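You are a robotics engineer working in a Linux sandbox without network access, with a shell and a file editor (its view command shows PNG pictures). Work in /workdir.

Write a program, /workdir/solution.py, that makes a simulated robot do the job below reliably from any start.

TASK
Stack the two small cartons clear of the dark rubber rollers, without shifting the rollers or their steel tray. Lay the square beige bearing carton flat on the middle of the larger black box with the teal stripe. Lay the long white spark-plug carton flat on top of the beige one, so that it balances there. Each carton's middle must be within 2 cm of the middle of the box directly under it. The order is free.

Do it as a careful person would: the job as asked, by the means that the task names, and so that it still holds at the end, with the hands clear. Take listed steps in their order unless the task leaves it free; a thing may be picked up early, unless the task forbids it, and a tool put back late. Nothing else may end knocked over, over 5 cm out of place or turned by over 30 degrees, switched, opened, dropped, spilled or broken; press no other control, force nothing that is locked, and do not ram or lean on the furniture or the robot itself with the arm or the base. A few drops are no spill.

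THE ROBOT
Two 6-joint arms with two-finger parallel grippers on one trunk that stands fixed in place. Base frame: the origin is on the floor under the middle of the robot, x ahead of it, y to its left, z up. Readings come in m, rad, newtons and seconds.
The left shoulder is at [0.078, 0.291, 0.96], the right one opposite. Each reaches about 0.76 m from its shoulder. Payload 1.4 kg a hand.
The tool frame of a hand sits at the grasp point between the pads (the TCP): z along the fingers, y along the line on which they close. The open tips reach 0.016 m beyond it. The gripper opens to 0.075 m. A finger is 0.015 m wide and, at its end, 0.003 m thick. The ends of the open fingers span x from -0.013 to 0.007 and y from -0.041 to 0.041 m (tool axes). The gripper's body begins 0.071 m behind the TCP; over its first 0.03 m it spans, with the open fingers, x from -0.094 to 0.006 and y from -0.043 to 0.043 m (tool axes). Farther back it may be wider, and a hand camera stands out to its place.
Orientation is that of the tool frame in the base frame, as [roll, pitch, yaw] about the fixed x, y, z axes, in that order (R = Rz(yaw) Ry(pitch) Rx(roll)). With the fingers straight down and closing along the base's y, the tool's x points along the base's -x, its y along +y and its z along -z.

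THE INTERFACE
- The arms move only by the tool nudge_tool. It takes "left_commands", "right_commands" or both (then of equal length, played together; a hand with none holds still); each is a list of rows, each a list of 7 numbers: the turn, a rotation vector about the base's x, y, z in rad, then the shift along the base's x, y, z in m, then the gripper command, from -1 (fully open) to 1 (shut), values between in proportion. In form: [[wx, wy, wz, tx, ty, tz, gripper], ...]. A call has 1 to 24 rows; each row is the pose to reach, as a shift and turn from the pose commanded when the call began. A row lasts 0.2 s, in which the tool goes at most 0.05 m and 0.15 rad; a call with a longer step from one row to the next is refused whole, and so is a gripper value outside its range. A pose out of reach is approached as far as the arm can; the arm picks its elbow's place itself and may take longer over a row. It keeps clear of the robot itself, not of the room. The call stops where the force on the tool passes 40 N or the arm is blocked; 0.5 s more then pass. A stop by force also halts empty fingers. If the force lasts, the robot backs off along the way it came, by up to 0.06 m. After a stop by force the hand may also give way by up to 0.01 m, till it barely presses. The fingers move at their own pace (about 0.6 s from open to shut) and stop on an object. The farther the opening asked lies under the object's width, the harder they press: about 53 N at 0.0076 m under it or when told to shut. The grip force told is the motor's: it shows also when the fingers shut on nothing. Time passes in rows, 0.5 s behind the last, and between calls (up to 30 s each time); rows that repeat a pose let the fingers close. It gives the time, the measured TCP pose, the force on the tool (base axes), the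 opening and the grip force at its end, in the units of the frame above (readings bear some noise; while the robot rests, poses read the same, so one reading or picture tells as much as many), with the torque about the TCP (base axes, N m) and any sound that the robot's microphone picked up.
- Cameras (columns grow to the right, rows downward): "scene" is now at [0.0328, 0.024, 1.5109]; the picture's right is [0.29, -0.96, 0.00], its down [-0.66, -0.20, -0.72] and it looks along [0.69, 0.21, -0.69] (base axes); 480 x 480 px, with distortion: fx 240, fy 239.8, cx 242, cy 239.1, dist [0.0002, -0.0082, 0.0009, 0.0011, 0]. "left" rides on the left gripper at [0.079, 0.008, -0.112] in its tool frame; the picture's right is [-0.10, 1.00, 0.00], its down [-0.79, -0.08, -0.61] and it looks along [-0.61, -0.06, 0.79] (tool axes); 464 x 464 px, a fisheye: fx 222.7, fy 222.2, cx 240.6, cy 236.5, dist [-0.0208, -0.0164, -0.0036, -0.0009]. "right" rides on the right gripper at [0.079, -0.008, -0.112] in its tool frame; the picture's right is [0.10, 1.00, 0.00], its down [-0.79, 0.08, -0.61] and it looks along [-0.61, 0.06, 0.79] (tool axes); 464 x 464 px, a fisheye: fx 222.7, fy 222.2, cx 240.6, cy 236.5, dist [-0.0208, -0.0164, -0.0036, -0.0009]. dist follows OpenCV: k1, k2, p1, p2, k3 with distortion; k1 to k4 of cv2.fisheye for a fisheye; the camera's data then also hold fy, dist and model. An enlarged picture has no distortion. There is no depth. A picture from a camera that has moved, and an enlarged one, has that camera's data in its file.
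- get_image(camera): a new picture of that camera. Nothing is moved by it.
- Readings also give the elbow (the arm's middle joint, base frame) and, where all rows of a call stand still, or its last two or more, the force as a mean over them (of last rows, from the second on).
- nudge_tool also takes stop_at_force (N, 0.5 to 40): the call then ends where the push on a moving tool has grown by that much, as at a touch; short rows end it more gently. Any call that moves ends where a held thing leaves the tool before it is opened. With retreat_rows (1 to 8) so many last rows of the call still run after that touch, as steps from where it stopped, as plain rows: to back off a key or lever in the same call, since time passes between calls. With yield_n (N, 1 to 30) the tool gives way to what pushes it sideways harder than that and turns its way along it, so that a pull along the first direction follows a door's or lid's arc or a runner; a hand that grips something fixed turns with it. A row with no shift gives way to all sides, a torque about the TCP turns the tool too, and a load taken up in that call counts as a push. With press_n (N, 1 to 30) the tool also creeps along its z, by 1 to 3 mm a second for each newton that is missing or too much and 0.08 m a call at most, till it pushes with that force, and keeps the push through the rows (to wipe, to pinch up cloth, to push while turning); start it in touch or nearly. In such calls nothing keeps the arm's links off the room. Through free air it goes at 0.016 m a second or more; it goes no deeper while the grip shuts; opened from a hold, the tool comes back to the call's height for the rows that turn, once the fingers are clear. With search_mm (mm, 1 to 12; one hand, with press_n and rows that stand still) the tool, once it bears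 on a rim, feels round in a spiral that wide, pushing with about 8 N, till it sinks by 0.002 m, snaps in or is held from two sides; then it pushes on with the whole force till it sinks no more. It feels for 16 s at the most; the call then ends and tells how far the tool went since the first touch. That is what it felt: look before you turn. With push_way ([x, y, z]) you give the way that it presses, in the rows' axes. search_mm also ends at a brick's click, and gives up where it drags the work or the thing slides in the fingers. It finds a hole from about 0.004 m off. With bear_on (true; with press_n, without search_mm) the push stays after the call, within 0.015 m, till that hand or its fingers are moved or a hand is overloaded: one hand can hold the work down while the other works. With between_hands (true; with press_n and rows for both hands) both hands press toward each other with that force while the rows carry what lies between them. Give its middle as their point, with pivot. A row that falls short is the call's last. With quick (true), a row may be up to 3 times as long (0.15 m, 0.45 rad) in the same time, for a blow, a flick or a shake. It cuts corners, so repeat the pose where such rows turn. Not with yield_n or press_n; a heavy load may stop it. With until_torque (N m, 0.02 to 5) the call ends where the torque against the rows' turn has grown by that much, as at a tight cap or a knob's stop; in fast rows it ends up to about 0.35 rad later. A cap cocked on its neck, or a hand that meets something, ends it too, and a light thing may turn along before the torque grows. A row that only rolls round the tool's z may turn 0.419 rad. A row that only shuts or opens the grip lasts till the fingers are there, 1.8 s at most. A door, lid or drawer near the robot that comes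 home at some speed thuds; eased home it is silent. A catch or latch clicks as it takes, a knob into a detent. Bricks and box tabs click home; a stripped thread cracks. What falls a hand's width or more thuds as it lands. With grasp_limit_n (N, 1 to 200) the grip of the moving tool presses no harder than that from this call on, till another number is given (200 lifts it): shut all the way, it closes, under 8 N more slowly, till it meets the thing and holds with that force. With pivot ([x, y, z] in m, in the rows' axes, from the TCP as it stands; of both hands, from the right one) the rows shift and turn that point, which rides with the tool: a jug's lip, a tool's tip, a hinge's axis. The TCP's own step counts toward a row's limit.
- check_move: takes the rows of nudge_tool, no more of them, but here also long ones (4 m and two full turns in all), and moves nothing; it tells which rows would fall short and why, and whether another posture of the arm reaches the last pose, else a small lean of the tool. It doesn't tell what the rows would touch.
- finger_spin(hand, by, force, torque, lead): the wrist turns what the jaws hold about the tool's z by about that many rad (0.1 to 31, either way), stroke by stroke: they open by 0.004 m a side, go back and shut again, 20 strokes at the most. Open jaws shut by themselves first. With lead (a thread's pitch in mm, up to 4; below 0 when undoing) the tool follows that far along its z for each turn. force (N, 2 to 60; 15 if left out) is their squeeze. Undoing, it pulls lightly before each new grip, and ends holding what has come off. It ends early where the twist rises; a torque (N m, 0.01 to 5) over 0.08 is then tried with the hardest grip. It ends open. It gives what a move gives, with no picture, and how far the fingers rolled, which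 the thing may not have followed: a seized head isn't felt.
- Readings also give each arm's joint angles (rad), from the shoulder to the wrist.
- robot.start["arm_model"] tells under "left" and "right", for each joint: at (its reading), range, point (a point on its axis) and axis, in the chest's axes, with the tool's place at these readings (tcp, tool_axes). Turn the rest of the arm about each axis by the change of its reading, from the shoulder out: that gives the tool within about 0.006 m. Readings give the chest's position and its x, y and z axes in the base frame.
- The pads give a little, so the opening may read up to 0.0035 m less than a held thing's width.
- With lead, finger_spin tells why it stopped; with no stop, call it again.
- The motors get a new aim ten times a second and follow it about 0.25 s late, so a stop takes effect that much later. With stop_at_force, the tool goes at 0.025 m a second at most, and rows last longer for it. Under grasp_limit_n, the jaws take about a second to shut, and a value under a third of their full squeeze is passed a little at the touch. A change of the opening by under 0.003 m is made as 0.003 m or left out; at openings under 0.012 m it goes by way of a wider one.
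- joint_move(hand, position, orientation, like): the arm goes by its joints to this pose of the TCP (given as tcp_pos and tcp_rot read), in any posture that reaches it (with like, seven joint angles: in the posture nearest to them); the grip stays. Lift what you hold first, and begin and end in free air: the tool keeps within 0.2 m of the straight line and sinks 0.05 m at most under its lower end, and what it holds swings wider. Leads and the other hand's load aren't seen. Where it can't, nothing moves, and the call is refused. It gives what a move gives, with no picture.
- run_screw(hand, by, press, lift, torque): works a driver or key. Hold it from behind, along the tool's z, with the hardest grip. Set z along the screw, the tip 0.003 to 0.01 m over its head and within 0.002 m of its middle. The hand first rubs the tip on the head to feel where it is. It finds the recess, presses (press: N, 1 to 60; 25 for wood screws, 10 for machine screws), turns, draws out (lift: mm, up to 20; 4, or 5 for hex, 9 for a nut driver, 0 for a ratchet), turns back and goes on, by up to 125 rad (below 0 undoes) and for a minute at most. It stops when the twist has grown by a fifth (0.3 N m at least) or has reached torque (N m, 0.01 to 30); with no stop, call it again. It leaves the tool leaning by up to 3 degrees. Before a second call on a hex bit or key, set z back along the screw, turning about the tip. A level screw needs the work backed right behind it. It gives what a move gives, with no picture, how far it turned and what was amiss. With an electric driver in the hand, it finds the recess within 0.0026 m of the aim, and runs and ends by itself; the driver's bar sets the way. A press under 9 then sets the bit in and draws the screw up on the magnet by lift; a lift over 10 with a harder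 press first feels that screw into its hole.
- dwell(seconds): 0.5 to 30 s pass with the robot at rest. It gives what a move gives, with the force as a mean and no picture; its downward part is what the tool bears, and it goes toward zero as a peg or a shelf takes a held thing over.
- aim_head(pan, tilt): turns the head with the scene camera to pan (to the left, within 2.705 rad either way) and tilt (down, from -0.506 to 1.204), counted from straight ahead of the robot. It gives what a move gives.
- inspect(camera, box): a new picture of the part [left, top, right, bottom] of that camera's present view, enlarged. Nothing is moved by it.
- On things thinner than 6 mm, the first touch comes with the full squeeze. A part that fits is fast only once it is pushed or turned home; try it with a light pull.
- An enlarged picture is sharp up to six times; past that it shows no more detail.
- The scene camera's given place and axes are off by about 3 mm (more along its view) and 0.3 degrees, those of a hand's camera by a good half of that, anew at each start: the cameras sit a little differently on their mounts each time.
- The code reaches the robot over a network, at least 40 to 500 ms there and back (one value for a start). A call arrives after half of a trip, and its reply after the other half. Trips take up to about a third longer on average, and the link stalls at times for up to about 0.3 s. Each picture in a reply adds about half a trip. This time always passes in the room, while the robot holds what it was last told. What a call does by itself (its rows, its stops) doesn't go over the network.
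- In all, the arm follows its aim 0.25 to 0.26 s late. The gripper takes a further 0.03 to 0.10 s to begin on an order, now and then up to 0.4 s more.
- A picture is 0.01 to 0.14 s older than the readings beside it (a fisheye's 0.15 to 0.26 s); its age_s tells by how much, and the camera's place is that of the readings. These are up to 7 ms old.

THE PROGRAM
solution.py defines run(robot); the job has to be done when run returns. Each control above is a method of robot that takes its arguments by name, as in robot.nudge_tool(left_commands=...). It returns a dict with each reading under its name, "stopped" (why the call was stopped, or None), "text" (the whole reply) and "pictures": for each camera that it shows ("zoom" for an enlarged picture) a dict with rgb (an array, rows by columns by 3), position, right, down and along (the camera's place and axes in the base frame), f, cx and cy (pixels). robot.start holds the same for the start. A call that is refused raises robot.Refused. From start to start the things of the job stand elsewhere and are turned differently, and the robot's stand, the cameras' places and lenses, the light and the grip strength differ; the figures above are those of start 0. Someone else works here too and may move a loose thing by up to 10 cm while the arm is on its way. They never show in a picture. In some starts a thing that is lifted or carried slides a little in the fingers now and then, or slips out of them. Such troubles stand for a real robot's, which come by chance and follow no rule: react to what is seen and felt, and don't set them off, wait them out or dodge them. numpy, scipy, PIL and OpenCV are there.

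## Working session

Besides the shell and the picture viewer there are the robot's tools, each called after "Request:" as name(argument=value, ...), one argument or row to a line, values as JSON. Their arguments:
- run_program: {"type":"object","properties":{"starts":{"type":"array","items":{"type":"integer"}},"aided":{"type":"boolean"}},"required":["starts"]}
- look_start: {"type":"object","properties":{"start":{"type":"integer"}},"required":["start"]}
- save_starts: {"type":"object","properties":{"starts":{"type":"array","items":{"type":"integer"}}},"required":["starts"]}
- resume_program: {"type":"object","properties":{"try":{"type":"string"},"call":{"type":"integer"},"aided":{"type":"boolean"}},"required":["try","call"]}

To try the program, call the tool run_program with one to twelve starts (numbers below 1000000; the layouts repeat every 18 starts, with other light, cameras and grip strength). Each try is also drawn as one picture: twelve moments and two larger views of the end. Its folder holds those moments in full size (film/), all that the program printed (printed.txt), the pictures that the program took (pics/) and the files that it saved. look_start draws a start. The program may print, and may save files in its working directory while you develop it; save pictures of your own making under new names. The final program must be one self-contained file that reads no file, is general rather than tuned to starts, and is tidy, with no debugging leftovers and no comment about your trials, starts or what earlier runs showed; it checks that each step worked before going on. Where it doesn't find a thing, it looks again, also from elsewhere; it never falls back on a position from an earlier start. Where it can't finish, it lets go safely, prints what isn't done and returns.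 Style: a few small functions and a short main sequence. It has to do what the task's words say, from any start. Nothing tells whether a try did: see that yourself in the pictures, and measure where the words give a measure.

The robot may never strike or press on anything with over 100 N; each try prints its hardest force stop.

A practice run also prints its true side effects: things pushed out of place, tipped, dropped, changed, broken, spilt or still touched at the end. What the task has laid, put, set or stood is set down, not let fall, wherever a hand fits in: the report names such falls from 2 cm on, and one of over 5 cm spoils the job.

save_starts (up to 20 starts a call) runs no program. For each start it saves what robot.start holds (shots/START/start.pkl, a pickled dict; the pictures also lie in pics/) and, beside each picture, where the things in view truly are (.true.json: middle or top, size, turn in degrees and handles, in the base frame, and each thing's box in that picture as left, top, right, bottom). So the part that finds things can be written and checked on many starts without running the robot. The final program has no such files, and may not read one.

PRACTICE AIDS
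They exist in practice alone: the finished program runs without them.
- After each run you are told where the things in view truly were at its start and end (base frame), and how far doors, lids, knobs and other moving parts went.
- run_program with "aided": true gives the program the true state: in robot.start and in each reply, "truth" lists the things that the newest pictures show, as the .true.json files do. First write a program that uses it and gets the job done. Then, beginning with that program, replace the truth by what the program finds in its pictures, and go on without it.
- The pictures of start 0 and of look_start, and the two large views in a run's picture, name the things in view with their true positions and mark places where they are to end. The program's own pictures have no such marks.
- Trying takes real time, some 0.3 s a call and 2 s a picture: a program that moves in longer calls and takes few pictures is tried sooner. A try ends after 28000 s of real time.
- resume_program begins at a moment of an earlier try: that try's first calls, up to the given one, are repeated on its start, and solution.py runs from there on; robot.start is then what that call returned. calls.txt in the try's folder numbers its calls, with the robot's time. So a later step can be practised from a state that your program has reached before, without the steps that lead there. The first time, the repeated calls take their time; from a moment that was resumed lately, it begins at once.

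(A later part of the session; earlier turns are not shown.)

Request:
run_program(
  starts=[0],
  aided=true,
)

```text
start 0: the program ran to its end; ended at 12 s after 16 calls; force stops 0; side effects: none; picture: runs/002_start0/film.png
truly, at the start (base frame, m): bearing box middle [0.643, -0.022, 0.842], turned 0.0 degrees; brake shoe box middle [0.585, 0.178, 0.82], turned -124.0 degrees; spark plug box middle [0.537, -0.04, 0.85], turned 0.0 degrees; blast air valve middle [0.338, 0.43, 0.935], turned to -0.0 degrees (shut 0.0, open 90.0); handlebar grip middle [0.57, -0.003, 0.819], turned 0.0 degrees; handlebar grip middle [0.57, -0.04, 0.819], turned 0.0 degrees; steel parts tray middle [0.57, -0.04, 0.812], turned 0.0 degrees; handlebar grip middle [0.57, -0.077, 0.819], turned 0.0 degrees; filter press door middle [0.724, 0.087, 0.934], turned to 0.0 degrees (shut 0.0, open 110.0)
truly, at the end (base frame, m): bearing box middle [0.643, -0.022, 0.842], turned 0.0 degrees; brake shoe box middle [0.585, 0.178, 0.82], turned -124.0 degrees; spark plug box middle [0.537, -0.04, 0.85], turned 0.0 degrees; blast air valve middle [0.338, 0.43, 0.935], turned to -0.0 degrees (shut 0.0, open 90.0); handlebar grip middle [0.57, -0.04, 0.819], turned 0.0 degrees; handlebar grip middle [0.57, -0.077, 0.819], turned 0.0 degrees; handlebar grip middle [0.57, -0.003, 0.819], turned 0.0 degrees; steel parts tray middle [0.57, -0.04, 0.812], turned 0.0 degrees; filter press key middle [0.726, 0.09, 1.13], slid to -0.0 (shut 0.0, open 0.004); filter press door middle [0.724, 0.087, 0.934], turned to 0.0 degrees (shut 0.0, open 110.0); filter press ram middle [0.81, 0.09, 1.057], slid to 0.0 (shut 0.0, open 0.155); drain jug middle [0.729, -0.238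, 0.875], turned -160.0 degrees
truly, parts that move: blast air valve turns from 0 (shut) to 90 (open) degrees: -0 at the start, -0 to -0 on the way, -0 at the end; filter press door turns from 0 (shut) to 110 (open) degrees: 0 at the start, 0 to 0 on the way, 0 at the end; filter press key slides from 0 (shut) to 4 (open) mm: -0 at the start, -0 to -0 on the way, -0 at the end; filter press ram slides from 0 (shut) to 155 (open) mm: 0 at the start, 0 to 0 on the way, 0 at the end
 array([ 0.6363,  0.0322, -0.7708]), 'f': 638.4, 'cx': 245.7, 'cy': 237.9, 'age_s': 0.128} (480, 480, 3)
clock: 6.8
left_tcp_pos: [0.2141, 0.279, 1.001]
left_tcp_rot: [-3.142, 0.003, -3.135]
left_force: [1.6, -1.2, 1.4]
left_wrist_torque: [0.01, -0.03, 0.04]
left_width: 0.075
left_grasp_force: 0.0
left_joint angles: [0.105, -0.278, 0.0, 1.979, 1.436, 1.571, 0.112]
left_elbow: [0.0079, 0.305, 1.214]
right_tcp_pos: [0.3454, -0.1517, 0.997]
right_tcp_rot: [-3.141, 0.504, -2.787]
right_force: [-3.6, -3.4, -2.9]
right_wrist_torque: [0.01, 0.08, 0.12]
right_width: 0.075
right_grasp_force: 0.1
right_joint angles: [0.497, -0.105, 0.0, 1.89, 0.855, 1.639, 0.126]
right_elbow: [0.0529, -0.304, 1.2229]
right joints allow a turn about the tool's z of: [1.92, -2.269]
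chest position: [-0.0001, 0.0001, 0.96]
chest axes: [[1.0, 0.0, 0.0], [0.0, 1.0, 0.0], [0.0, 0.0, 1.0]]
head pan, tilt: [0.051, 0.88]
[]
clock: 8.9
left_tcp_pos: [0.214, 0.2791, 1.001]
left_tcp_rot: [-3.142, 0.003, -3.135]
left_force: [1.6, -1.9, 1.8]
left_wrist_torque: [-0.01, -0.08, 0.04]
left_width: 0.075
left_grasp_force: 0.1
left_joint angles: [0.105, -0.278, 0.0, 1.979, 1.436, 1.571, 0.112]
left_elbow: [0.0079, 0.305, 1.214]
right_tcp_pos: [0.545, -0.0818, 0.9797]
right_tcp_rot: [-3.135, 0.779, -2.952]
right_force: [-7.5, -2.6, -2.6]
right_wrist_torque: [0.01, 0.05, 0.09]
right_width: 0.075
right_grasp_force: 0.1
right_joint angles: [0.469, 0.499, 0.0, 1.346, 0.539, 1.77, 0.201]
right_elbow: [0.1912, -0.234, 1.1921]
right joints allow a turn about the tool's z of: [1.745, -2.269]
chest position: [-0.0001, 0.0001, 0.96]
chest axes: [[1.0, 0.0, 0.0], [0.0, 1.0, 0.0], [0.0, 0.0, 1.0]]
head pan, tilt: [0.051, 0.88]
[]
clock: 11.7
left_tcp_pos: [0.2126, 0.2793, 1.0007]
left_tcp_rot: [3.141, 0.006, -3.138]
left_force: [2.2, 0.2, 1.7]
left_wrist_torque: [-0.01, -0.05, 0.07]
left_width: 0.075
left_grasp_force: 0.1
left_joint angles: [0.105, -0.286, 0.0, 1.986, 1.436, 1.571, 0.108]
left_elbow: [0.0059, 0.3059, 1.2133]
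right_tcp_pos: [0.4021, -0.0473, 1.0478]
right_tcp_rot: [3.133, 1.045, -1.932]
right_force: [4.4, 1.9, 0.9]
right_wrist_torque: [0.01, -0.06, -0.08]
right_width: 0.075
right_grasp_force: 0.1
right_joint angles: [0.431, 0.005, 0.0, 1.836, 0.419, 0.911, -0.463]
right_elbow: [0.0791, -0.2909, 1.2239]
right joints allow a turn about the tool's z of: [2.618, -1.571]
chest position: [-0.0001, 0.0001, 0.96]
chest axes: [[1.0, 0.0, 0.0], [0.0, 1.0, 0.0], [0.0, 0.0, 1.0]]
head pan, tilt: [0.051, 0.88]
[]
```

```bash
cd /workdir/runs/002_start0; ls . pics film; cat calls.txt | cut -c1-200; head -60 printed.txt | tail -42
```

```text
.:
calls.txt
film
film.png
log.pkl
pics
printed.txt
solution.py

film:
00_0s.png
01_0s.png
02_4s.png
03_4s.png
04_4s.png
05_9s.png
06_9s.png
07_12s.png
08_12s.png
09_12s.png
10_12s.png
11_12s.png

pics:
000_left.json
000_left.png
000_right.json
000_right.png
000_scene.json
000_scene.png
004_scene.json
004_scene.png
005_zoom.json
005_zoom.png
006_zoom.json
006_zoom.png
007_zoom.json
007_zoom.png
010_right.json
010_right.png
011_scene.json
011_scene.png
012_zoom.json
012_zoom.png
013_zoom.json
013_zoom.png
015_scene.json
015_scene.png
016_zoom.json
016_zoom.png
1 1.6 s nudge_tool
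2 3.0 s nudge_tool
3 4.2 s aim_head
4 4.2 s get_image
5 4.3 s inspect
6 4.5 s inspect
7 4.5 s inspect
8 6.8 s nudge_tool
9 8.9 s nudge_tool
10 9.0 s get_image
11 9.1 s get_image
12 9.2 s inspect
13 9.3 s inspect
14 11.7 s nudge_tool
15 11.8 s get_image
16 11.9 s inspect
chest position: [-0.0001, 0.0001, 0.96]
chest axes: [[1.0, 0.0, 0.0], [0.0, 1.0, 0.0], [0.0, 0.0, 1.0]]
head pan, tilt: [0.297, 0.761]
[]
clock: 3.0
left_tcp_pos: [0.2142, 0.279, 1.0011]
left_tcp_rot: [-3.142, 0.003, -3.135]
left_force: [1.2, -1.0, 1.4]
left_wrist_torque: [0.0, -0.01, 0.03]
left_width: 0.075
left_grasp_force: 0.0
left_joint angles: [0.105, -0.278, 0.0, 1.979, 1.436, 1.571, 0.112]
left_elbow: [0.0079, 0.305, 1.214]
right_tcp_pos: [0.2495, -0.3512, 1.0006]
right_tcp_rot: [-3.14, -0.005, -3.14]
right_force: [4.5, -1.2, 3.2]
right_wrist_torque: [0.02, 0.01, 0.04]
right_width: 0.075
right_grasp_force: 0.1
right_joint angles: [-0.213, -0.12, 0.0, 1.857, 1.408, 1.574, -0.216]
right_elbow: [0.0491, -0.2981, 1.222]
right joints allow a turn about the tool's z of: [2.443, -1.92]
chest position: [-0.0001, 0.0001, 0.96]
chest axes: [[1.0, 0.0, 0.0], [0.0, 1.0, 0.0], [0.0, 0.0, 1.0]]
head pan, tilt: [0.297, 0.761]
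[]
clock: 4.2
left_tcp_pos: [0.2142, 0.279, 1.0011]
left_tcp_rot: [-3.142, 0.003, -3.135]
left_force: [0.9, -0.4, 1.1]
left_wrist_torque: [0.01, -0.03, 0.06]
left_width: 0.075
left_grasp_force: 0.0
left_joint angles: [0.105, -0.278, 0.0, 1.979, 1.436, 1.571, 0.112]
left_elbow: [0.0079, 0.305, 1.214]
right_tcp_pos: [0.2492, -0.351, 1.0006]
right_tcp_rot: [-3.14, -0.003, -3.14]
right_force: [1.7, -1.2, 2.3]
right_wrist_torque: [0.03, -0.06, 0.05]
right_width: 0.075
right_grasp_force: 0.0
right_joint angles: [-0.213, -0.122, 0.0, 1.859, 1.408, 1.574, -0.215]
```

View /workdir/runs/002_start0/film.png

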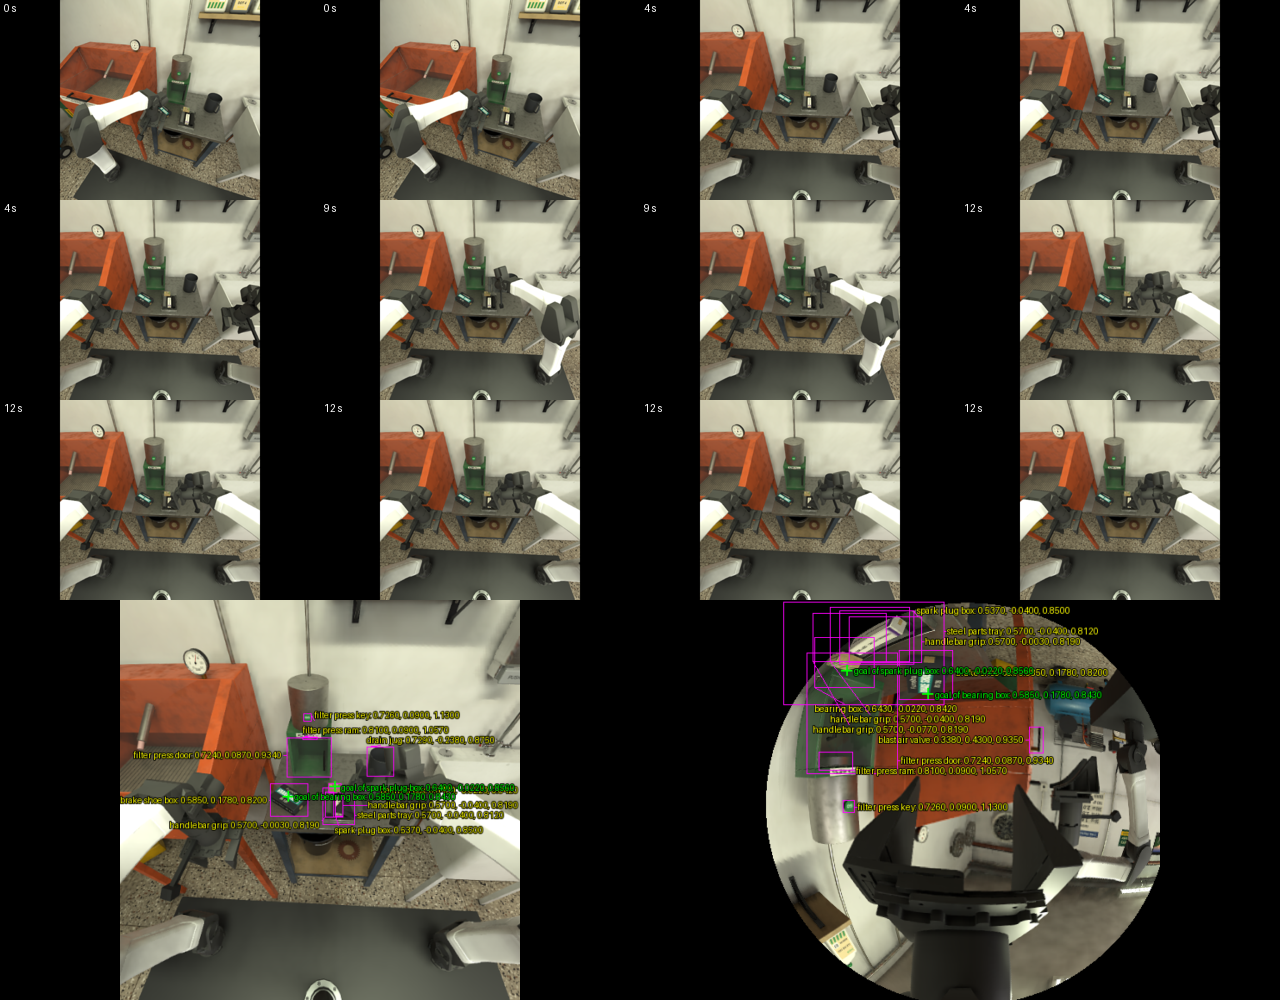

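```bash
cd /workdir/dev; cat > mont.py <<'E'
import sys, numpy as np
from PIL import Image, ImageDraw
def mont(files,out,cols=3,size=480):
    rows=(len(files)+cols-1)//cols
    M=Image.new('RGB',(cols*size,rows*size))
    for i,f in enumerate(files):
        im=(Image.open(f) if isinstance(f,str) else Image.fromarray(f)).convert('RGB')
        s=size/max(im.size); im=im.resize((int(im.size[0]*s),int(im.size[1]*s)),Image.LANCZOS)
        if isinstance(f,str): ImageDraw.Draw(im).text((2,2),f.split('/')[-1],fill=(255,255,0))
        M.paste(im,((i%cols)*size,(i//cols)*size))
    M.save(out)
if __name__=='__main__':
    mont(sys.argv[4:],sys.argv[1],int(sys.argv[2]),int(sys.argv[3]))
E
cd ../runs/002_start0/pics; python3 /workdir/dev/mont.py /tmp/m.png 3 480 005_zoom.png 006_zoom.png 007_zoom.png 010_right.png 012_zoom.png 016_zoom.png; cat 006_zoom.json 012_zoom.json 010_right.json
```

```text
{"position": [0.0305, 0.0039, 1.5015], "right": [0.0505, -0.9987, 0.0], "down": [-0.7698, -0.0389, -0.6371], "along": [0.6363, 0.0322, -0.7708], "f": 1439.6, "cx": 132.0, "cy": 264.6, "age_s": 0.138}{"position": [0.413, -0.1144, 1.0051], "right": [-0.254, 0.9645, -0.0725], "down": [0.113, 0.104, 0.9882], "along": [0.9606, 0.2429, -0.1353], "f": 355.6, "cx": 233.5, "cy": 298.3, "age_s": 0.25}{"position": [0.413, -0.1145, 1.0051], "right": [-0.2538, 0.9645, -0.0726], "down": [0.1131, 0.1041, 0.9881], "along": [0.9606, 0.2427, -0.1354], "f": 222.7, "cx": 240.6, "cy": 236.5, "fy": 222.2, "dist": [-0.0208, -0.0164, -0.0036, -0.0009], "model": "fisheye", "age_s": 0.23}
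```

View /tmp/m.png

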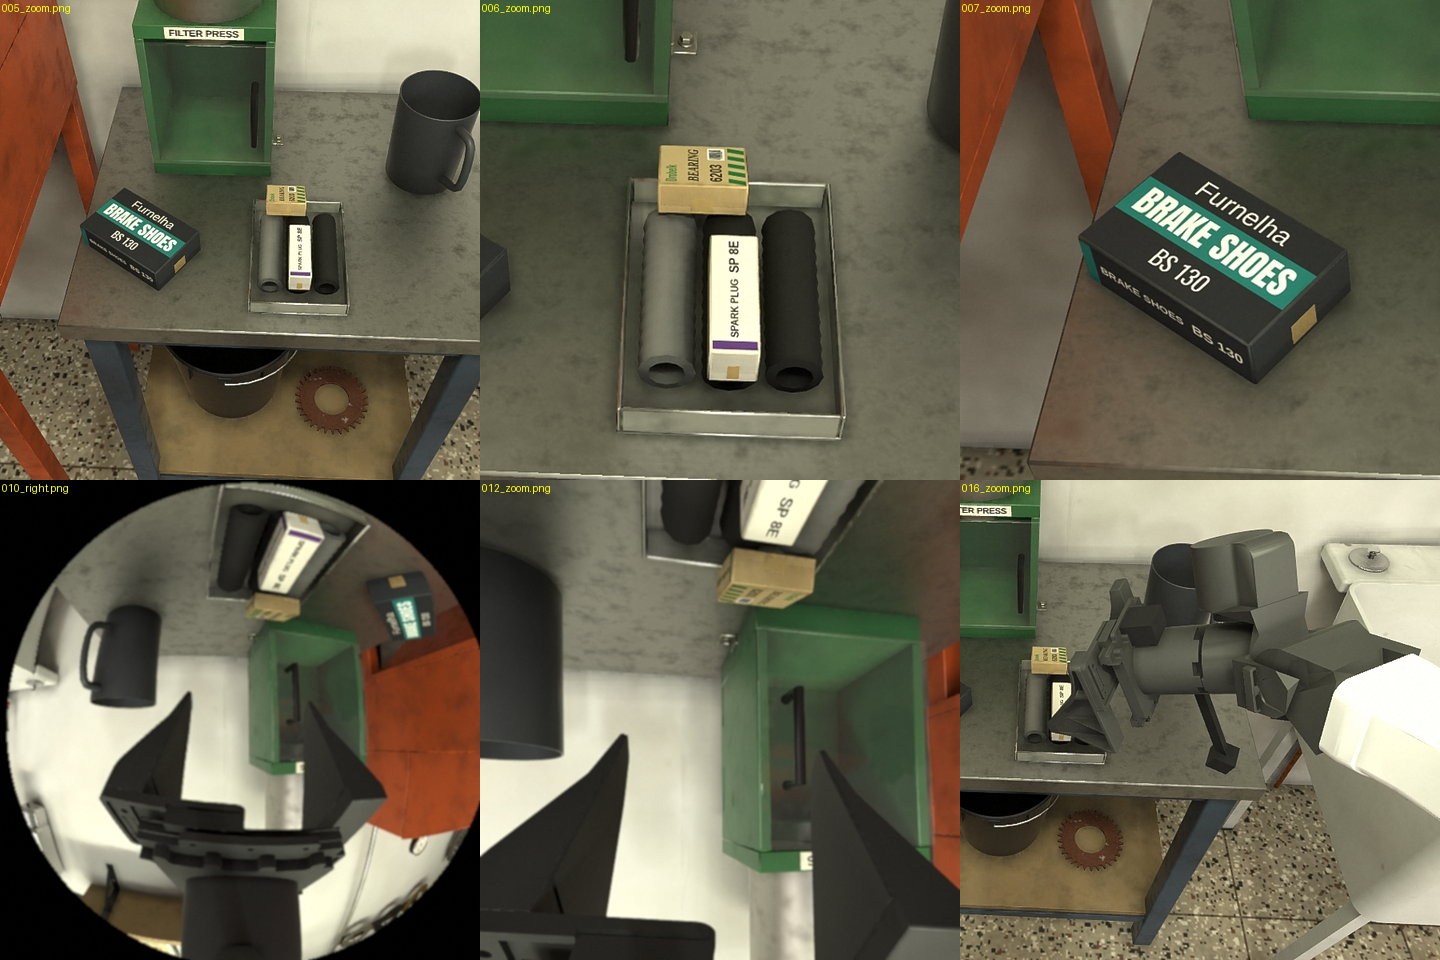

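```bash
cd /workdir; cat > solution.py <<'E'
import numpy as np, pickle
from scipy.spatial.transform import Rotation as Rot
def tool(head,tilt,roll=0):
    return Rot.from_euler('z',np.radians(head)).as_matrix()@Rot.from_euler('y',-np.radians(tilt)).as_matrix()@np.diag([-1.,1,-1])@Rot.from_euler('z',np.radians(roll)).as_matrix()
LOG=[]
def run(robot):
    cmd={h:(np.array(robot.start[h+'_tcp_pos']),Rot.from_euler('xyz',robot.start[h+'_tcp_rot']).as_matrix()) for h in ['left','right']}
    def go(h,p,R,g=-1):
        p0,R0=cmd[h]; d=np.array(p)-p0; w=Rot.from_matrix(R@R0.T).as_rotvec()
        n=int(max(np.linalg.norm(d)/0.03,np.linalg.norm(w)/0.12))+1
        rows=[list(w*(i+1)/n)+list(d*(i+1)/n)+[g] for i in range(n)]
        r=robot.nudge_tool(**{h+'_commands':rows})
        cmd[h]=(np.array(p),R); LOG.append(('go',h,p,R,r)); print(h,p,r[h+'_tcp_pos'],r['stopped'])
        return r
    def shot(name,*a,**k):
        r=getattr(robot,name)(*a,**k); LOG.append((name,k,r)); return r
    def at(p,half):
        c=shot('get_image',camera='scene')['pictures']['scene']
        d=np.array(p)-c['position']; u=c['cx']+c['f']*(d@c['right'])/(d@c['along']); v=c['cy']+c['f']*(d@c['down'])/(d@c['along'])
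        shot('inspect',camera='scene',box=[int(u-half),int(v-half),int(u+half),int(v+half)])
    go('left',(0.19,0.15,0.98),tool(0,0))
    go('left',(0.19,0.15,0.80),tool(0,0))
    shot('aim_head',pan=0.6,tilt=0.7)
    shot('get_image',camera='scene')
    shot('inspect',camera='scene',box=[140,120,380,360])
    go('left',(0.19,0.15,0.98),tool(0,0))
    go('left',(0.21,0.28,1.0),tool(0,0))
    go('right',(0.35,-0.15,1.05),tool(20,30))
    shot('aim_head',pan=0.0,tilt=0.7)
    go('right',(0.38,0.08,1.15),tool(80,85))
    at((0.37,0.0,1.17),80)
    go('right',(0.38,0.08,1.15),tool(80,85,-50))
    at((0.37,0.0,1.17),80)
    go('right',(0.38,0.08,1.15),tool(80,85,50))
    at((0.37,0.0,1.17),80)
    pickle.dump(LOG,open('log.pkl','wb'))
E
```

```text
(no output)
```

Request:
run_program(
  starts=[0],
  aided=true,
)

```text
start 0: the program ran to its end; ended at 22 s after 18 calls; force stops 0; side effects: none; picture: runs/003_start0/film.png
truly, at the start (base frame, m): bearing box middle [0.643, -0.022, 0.842], turned 0.0 degrees; brake shoe box middle [0.585, 0.178, 0.82], turned -124.0 degrees; spark plug box middle [0.537, -0.04, 0.85], turned 0.0 degrees; blast air valve middle [0.338, 0.43, 0.935], turned to -0.0 degrees (shut 0.0, open 90.0); handlebar grip middle [0.57, -0.003, 0.819], turned 0.0 degrees; handlebar grip middle [0.57, -0.04, 0.819], turned 0.0 degrees; steel parts tray middle [0.57, -0.04, 0.812], turned 0.0 degrees; handlebar grip middle [0.57, -0.077, 0.819], turned 0.0 degrees; filter press door middle [0.724, 0.087, 0.934], turned to 0.0 degrees (shut 0.0, open 110.0)
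truly, at the end (base frame, m): bearing box middle [0.643, -0.022, 0.842], turned 0.0 degrees; brake shoe box middle [0.585, 0.178, 0.82], turned -124.0 degrees; spark plug box middle [0.537, -0.04, 0.85], turned 0.0 degrees; blast air valve middle [0.338, 0.43, 0.935], turned to -0.0 degrees (shut 0.0, open 90.0); filter press key middle [0.726, 0.09, 1.13], slid to -0.0 (shut 0.0, open 0.004); handlebar grip middle [0.57, -0.003, 0.819], turned 0.0 degrees; handlebar grip middle [0.57, -0.04, 0.819], turned 0.0 degrees; filter press door middle [0.724, 0.087, 0.934], turned to 0.0 degrees (shut 0.0, open 110.0); steel parts tray middle [0.57, -0.04, 0.812], turned 0.0 degrees; handlebar grip middle [0.57, -0.077, 0.819], turned 0.0 degrees
truly, parts that move: blast air valve turns from 0 (shut) to 90 (open) degrees: -0 at the start, -0 to -0 on the way, -0 at the end; filter press door turns from 0 (shut) to 110 (open) degrees: 0 at the start, 0 to 0 on the way, 0 at the end; filter press key slides from 0 (shut) to 4 (open) mm: -0 at the start, -0 to -0 on the way, -0 at the end
left (0.19, 0.15, 0.98) [0.1927, 0.1488, 0.9811] None
left (0.19, 0.15, 0.8) [0.1892, 0.1471, 0.8028] None
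left (0.19, 0.15, 0.98) [0.1867, 0.1501, 0.9757] None
left (0.21, 0.28, 1.0) [0.2085, 0.2784, 0.9964] None
right (0.35, -0.15, 1.05) [0.3461, -0.1507, 1.0476] None
right (0.38, 0.08, 1.15) [0.381, 0.0755, 1.146] None
right (0.38, 0.08, 1.15) [0.3815, 0.0802, 1.1479] None
right (0.38, 0.08, 1.15) [0.3779, 0.0799, 1.1524] None
```

```bash
cd /workdir/runs/003_start0/pics; ls; python3 /workdir/dev/mont.py /tmp/m.png 3 480 004_scene.png 005_zoom.png 012_zoom.png 015_zoom.png 018_zoom.png
```

```text
000_left.json
000_left.png
000_right.json
000_right.png
000_scene.json
000_scene.png
004_scene.json
004_scene.png
005_zoom.json
005_zoom.png
012_scene.json
012_scene.png
013_zoom.json
013_zoom.png
015_scene.json
015_scene.png
016_zoom.json
016_zoom.png
018_scene.json
018_scene.png
019_zoom.json
019_zoom.pngTraceback (most recent call last):
  File "/workdir/dev/mont.py", line 13, in <module>
    mont(sys.argv[4:],sys.argv[1],int(sys.argv[2]),int(sys.argv[3]))
    ~~~~^^^^^^^^^^^^^^^^^^^^^^^^^^^^^^^^^^^^^^^^^^^^^^^^^^^^^^^^^^^^
  File "/workdir/dev/mont.py", line 7, in mont
    im=(Image.open(f) if isinstance(f,str) else Image.fromarray(f)).convert('RGB')
        ~~~~~~~~~~^^^
    fp = builtins.open(filename, "rb")
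FileNotFoundError: [Errno 2] No such file or directory: '012_zoom.png'
```

View /tmp/m.png

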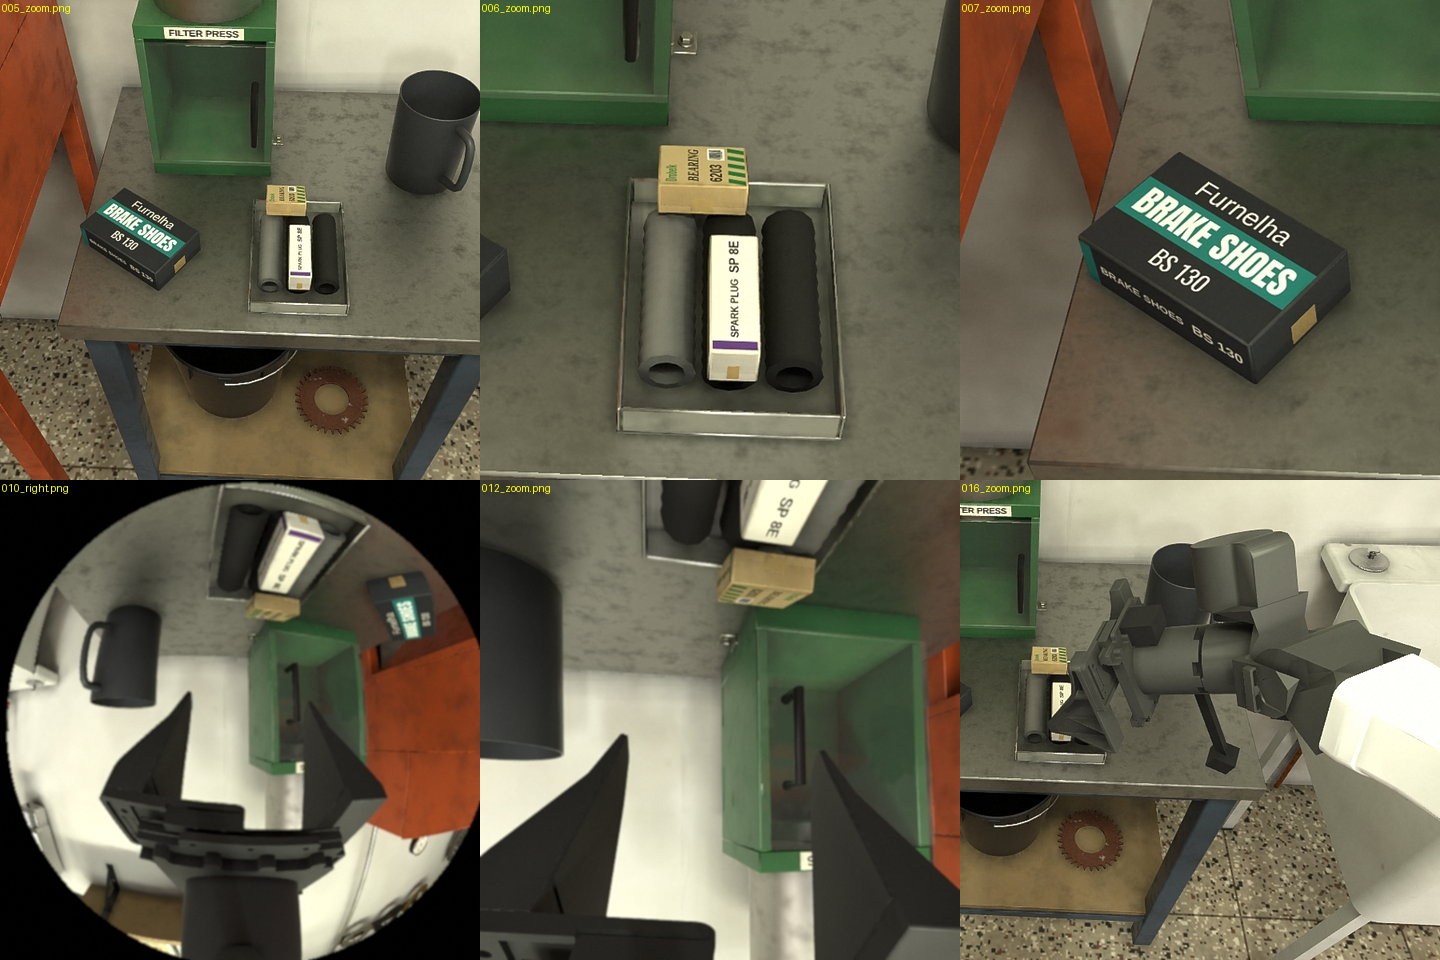

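```bash
cd /workdir/dev; cat > /tmp/b.py <<'E'
import sys; sys.path.insert(0,'/workdir/dev')
import pickle, numpy as np, cv2
from mont import mont
from scipy.spatial.transform import Rotation as Rot
L=pickle.load(open('/workdir/runs/003_start0/log.pkl','rb'))
ims=[]
def proj(c,P):
    d=np.atleast_2d(P)-c['position']; z=d@c['along']
    return np.c_[c['cx']+c['f']*(d@c['right'])/z,c['cy']+c['f']*(d@c['down'])/z]
last=None
for e in L:
    r=e[-1]
    if e[0]=='go' and e[1]=='right': last=r
    if e[0]=='inspect':
        c=r['pictures']['zoom']; im=c['rgb'].copy()
        if last is not None:
            im=(255*(im/255.)**0.6).astype(np.uint8)
            p=np.array(last['right_tcp_pos']);R=Rot.from_euler('xyz',last['right_tcp_rot']).as_matrix()
            for q,col in [((0,0,0),(255,0,0)),((0,.0375,.016),(0,255,0)),((0,-.0375,.016),(0,255,0)),((.079,-.008,-.112),(0,0,255)),((.006,.043,-.071),(255,255,0)),((-.094,.043,-.071),(255,255,0)),((.006,-.043,-.071),(255,255,0)),((-.094,-.043,-.071),(255,255,0)),((-.044,0,-.166),(255,0,255))]:
                u=proj(c,p+R@np.array(q))[0]; cv2.circle(im,(int(u[0]),int(u[1])),2,col,-1)
        ims.append(im)
mont(ims,'/tmp/m.png',2,640)
E
python3 /tmp/b.py
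```

```text
(no output)
```

View /tmp/m.png

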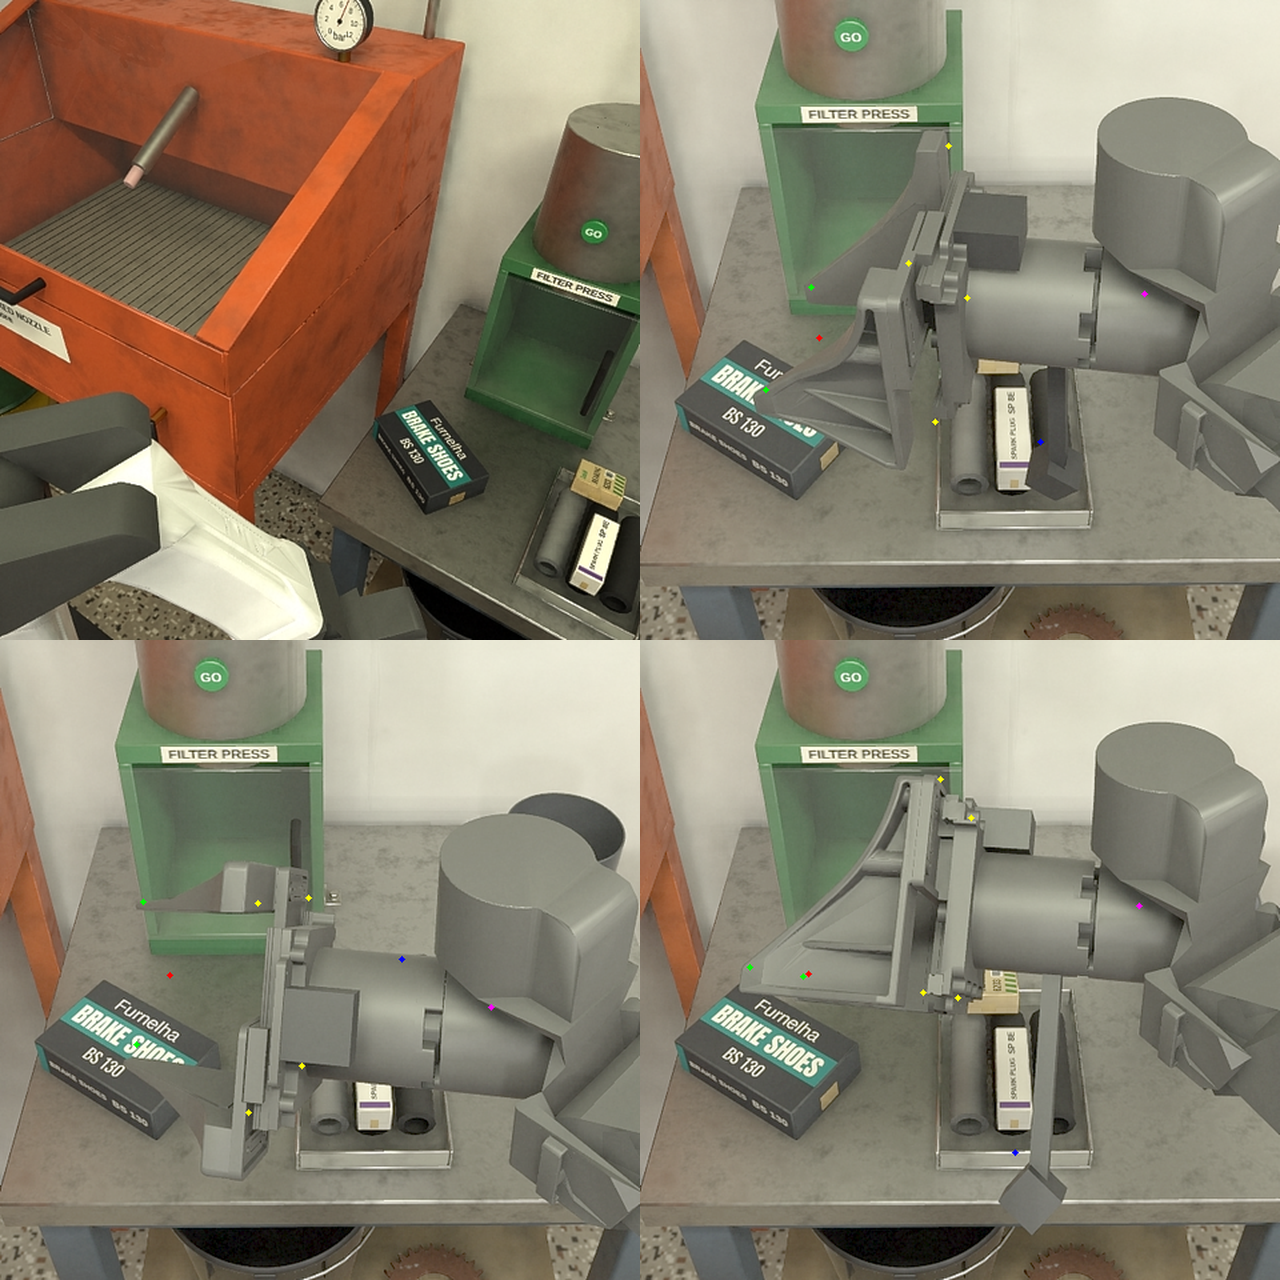

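```bash
cd /workdir/dev; cat > /tmp/b.py <<'E'
import pickle, numpy as np
np.set_printoptions(precision=3,suppress=True)
L=pickle.load(open('/workdir/runs/003_start0/log.pkl','rb'))
Z=[e[-1]['pictures']['zoom'] for e in L if e[0]=='inspect']
def hit(c,u,v,ax,val,s=1):
    d=c['along']+c['right']*(u*s-c['cx'])/c['f']+c['down']*(v*s-c['cy'])/c['f']
    return c['position']+d*(val-c['position'][ax])/d[ax]
c=Z[0];s=.75
a=hit(c,226,352,0,0.36,s);print('cab front top',a, hit(c,236,500,0,0.36,s))
for u,v in [(413,82),(464,42),(437,200),(425,262),(236,500),(402,385)]: print(hit(c,u,v,1,a[1],s))
L=pickle.load(open('/workdir/runs/002_start0/log.pkl','rb'))
Z=[e[-1]['pictures']['zoom'] for e in L if e[0]=='inspect']
c=Z[0]
for n,u,v in [('table fl',58,321),('table fr-ish',479,335),('table bl',123,87),('press fl',155,173),('press fr',272,175),('tray fl',250,313),('tray fr',348,315),('jug',425,192)]: print(n,hit(c,u,v,2,0.8))
print('press top',hit(c,133,25,0,0.72),hit(c,276,28,0,0.72),'handle',hit(c,255,82,0,0.692),hit(c,255,147,0,0.692))
c=Z[-1]
print('table fr',hit(c,1266-960,790-480,2,0.8))
E
python3 /tmp/b.py; cd /workdir; python3 - <<'E'
import json,glob
for i in range(18):
    for c in ['scene','left','right']:
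        for t in json.load(open(f'shots/{i}/pics/000_{c}.true.json'))['things']:
            if t['name'] not in ('bearing box','brake shoe box','spark plug box','handlebar grip','steel parts tray','blast air valve','filter press door','filter press key'): print(i,t)
E
```

```text
cab front top [0.36  0.33  1.108] [0.36  0.329 0.871]
[0.724 0.33  1.252]
[0.877 0.33  1.258]
[0.888 0.33  1.021]
[0.886 0.33  0.906]
[0.361 0.33  0.869]
[0.886 0.33  0.613]
table fl [0.459 0.267 0.8  ]
table fr-ish [ 0.465 -0.27   0.8  ]
table bl [0.945 0.268 0.8  ]
press fl [0.733 0.181 0.8  ]
press fr [ 0.738 -0.001  0.8  ]
tray fl [0.483 0.021 0.8  ]
tray fr [ 0.487 -0.106  0.8  ]
jug [ 0.713 -0.234  0.8  ]
press top [0.72  0.177 1.066] [0.72  0.002 1.068] handle [0.692 0.026 1.008] [0.692 0.024 0.899]
table fr [ 0.454 -0.328  0.8  ]
```

```bash
cd /workdir
cat > solution.py <<'E'
import numpy as np, pickle
from scipy.spatial.transform import Rotation as Rot
def tool(head,tilt,roll=0):
    return Rot.from_euler('z',np.radians(head)).as_matrix()@Rot.from_euler('y',-np.radians(tilt)).as_matrix()@np.diag([-1.,1,-1])@Rot.from_euler('z',np.radians(roll)).as_matrix()
LOG=[]
def run(robot):
    cmd={h:(np.array(robot.start[h+'_tcp_pos']),Rot.from_euler('xyz',robot.start[h+'_tcp_rot']).as_matrix()) for h in ['left','right']}
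    def go(h,p,R,g=-1):
        p0,R0=cmd[h]; d=np.array(p)-p0; w=Rot.from_matrix(R@R0.T).as_rotvec()
        n=int(max(np.linalg.norm(d)/0.03,np.linalg.norm(w)/0.12))+1
        rows=[list(w*(i+1)/n)+list(d*(i+1)/n)+[g] for i in range(n)]
        r=robot.nudge_tool(**{h+'_commands':rows+rows[-1:]})
        cmd[h]=(np.array(p),R)
        if r['stopped'] or np.linalg.norm(np.array(p)-r[h+'_tcp_pos'])>0.008: print(h,p,r[h+'_tcp_pos'],r['stopped'])
        return r
    def shot(tag,name,*a,**k):
        r=getattr(robot,name)(*a,**k); LOG.append((tag,k,r)); return r
    def at(tag,c,p,half):
        d=np.array(p)-c['position']; u=c['cx']+c['f']*(d@c['right'])/(d@c['along']); v=c['cy']+c['f']*(d@c['down'])/(d@c['along'])
        return shot(tag,'inspect',camera='scene',box=[int(u-half),int(v-half),int(u+half),int(v+half)])
    park=dict(left=(0.20,0.27,1.0),right=(0.22,-0.33,1.0))
    for h in park: go(h,park[h],tool(0,0))
    robot.aim_head(pan=0.0,tilt=0.88)
    r=shot('scene','get_image',camera='scene'); c=r['pictures']['scene']
    T={t['name']:np.array(t['centre']) for t in r['truth']}
    at('wide',c,(0.6,0,0.82),c['f']*0.42)
    for n in ['bearing box','spark plug box','brake shoe box']: at(n,c,T[n],40)
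    b,s,k=T['bearing box'],T['spark plug box'],T['brake shoe box']
    def look(tag,h,p,R):
        r=go(h,p,R); LOG.append(('pose',h,r)); shot(tag,'get_image',camera=h)
    R=tool(5,28); go('right',(0.40,-0.15,0.97),R)
    look('spark hover','right',s-R[:,2]*0.075,R)
    look('spark near','right',s-R[:,2]*0.04,R)
    R=tool(10,48); look('bear high','right',b-R[:,2]*0.10,R)
    look('bear hover','right',b-R[:,2]*0.06+[0,0,0.005],R)
    go('right',b-R[:,2]*0.10,R); go('right',(0.40,-0.15,0.97),tool(5,28)); go('right',park['right'],tool(0,0))
    R=tool(0,45); go('left',(0.36,0.15,0.98),tool(0,30))
    look('black high','left',k+[-0.03,0,0.13],R)
    R=tool(0,60); look('black hover','left',k+[0,0,0.075],R)
    go('left',k+[0,0,0.13],tool(0,50))
    if b[1]>-0.05:
        R=tool(-10,50); go('left',b-R[:,2]*0.08+[0,0,0.05],R)
        look('bear hover','left',b-R[:,2]*0.06+[0,0,0.01],R)
    pickle.dump(LOG,open('log.pkl','wb'))
E
```

```text
(no output)
```

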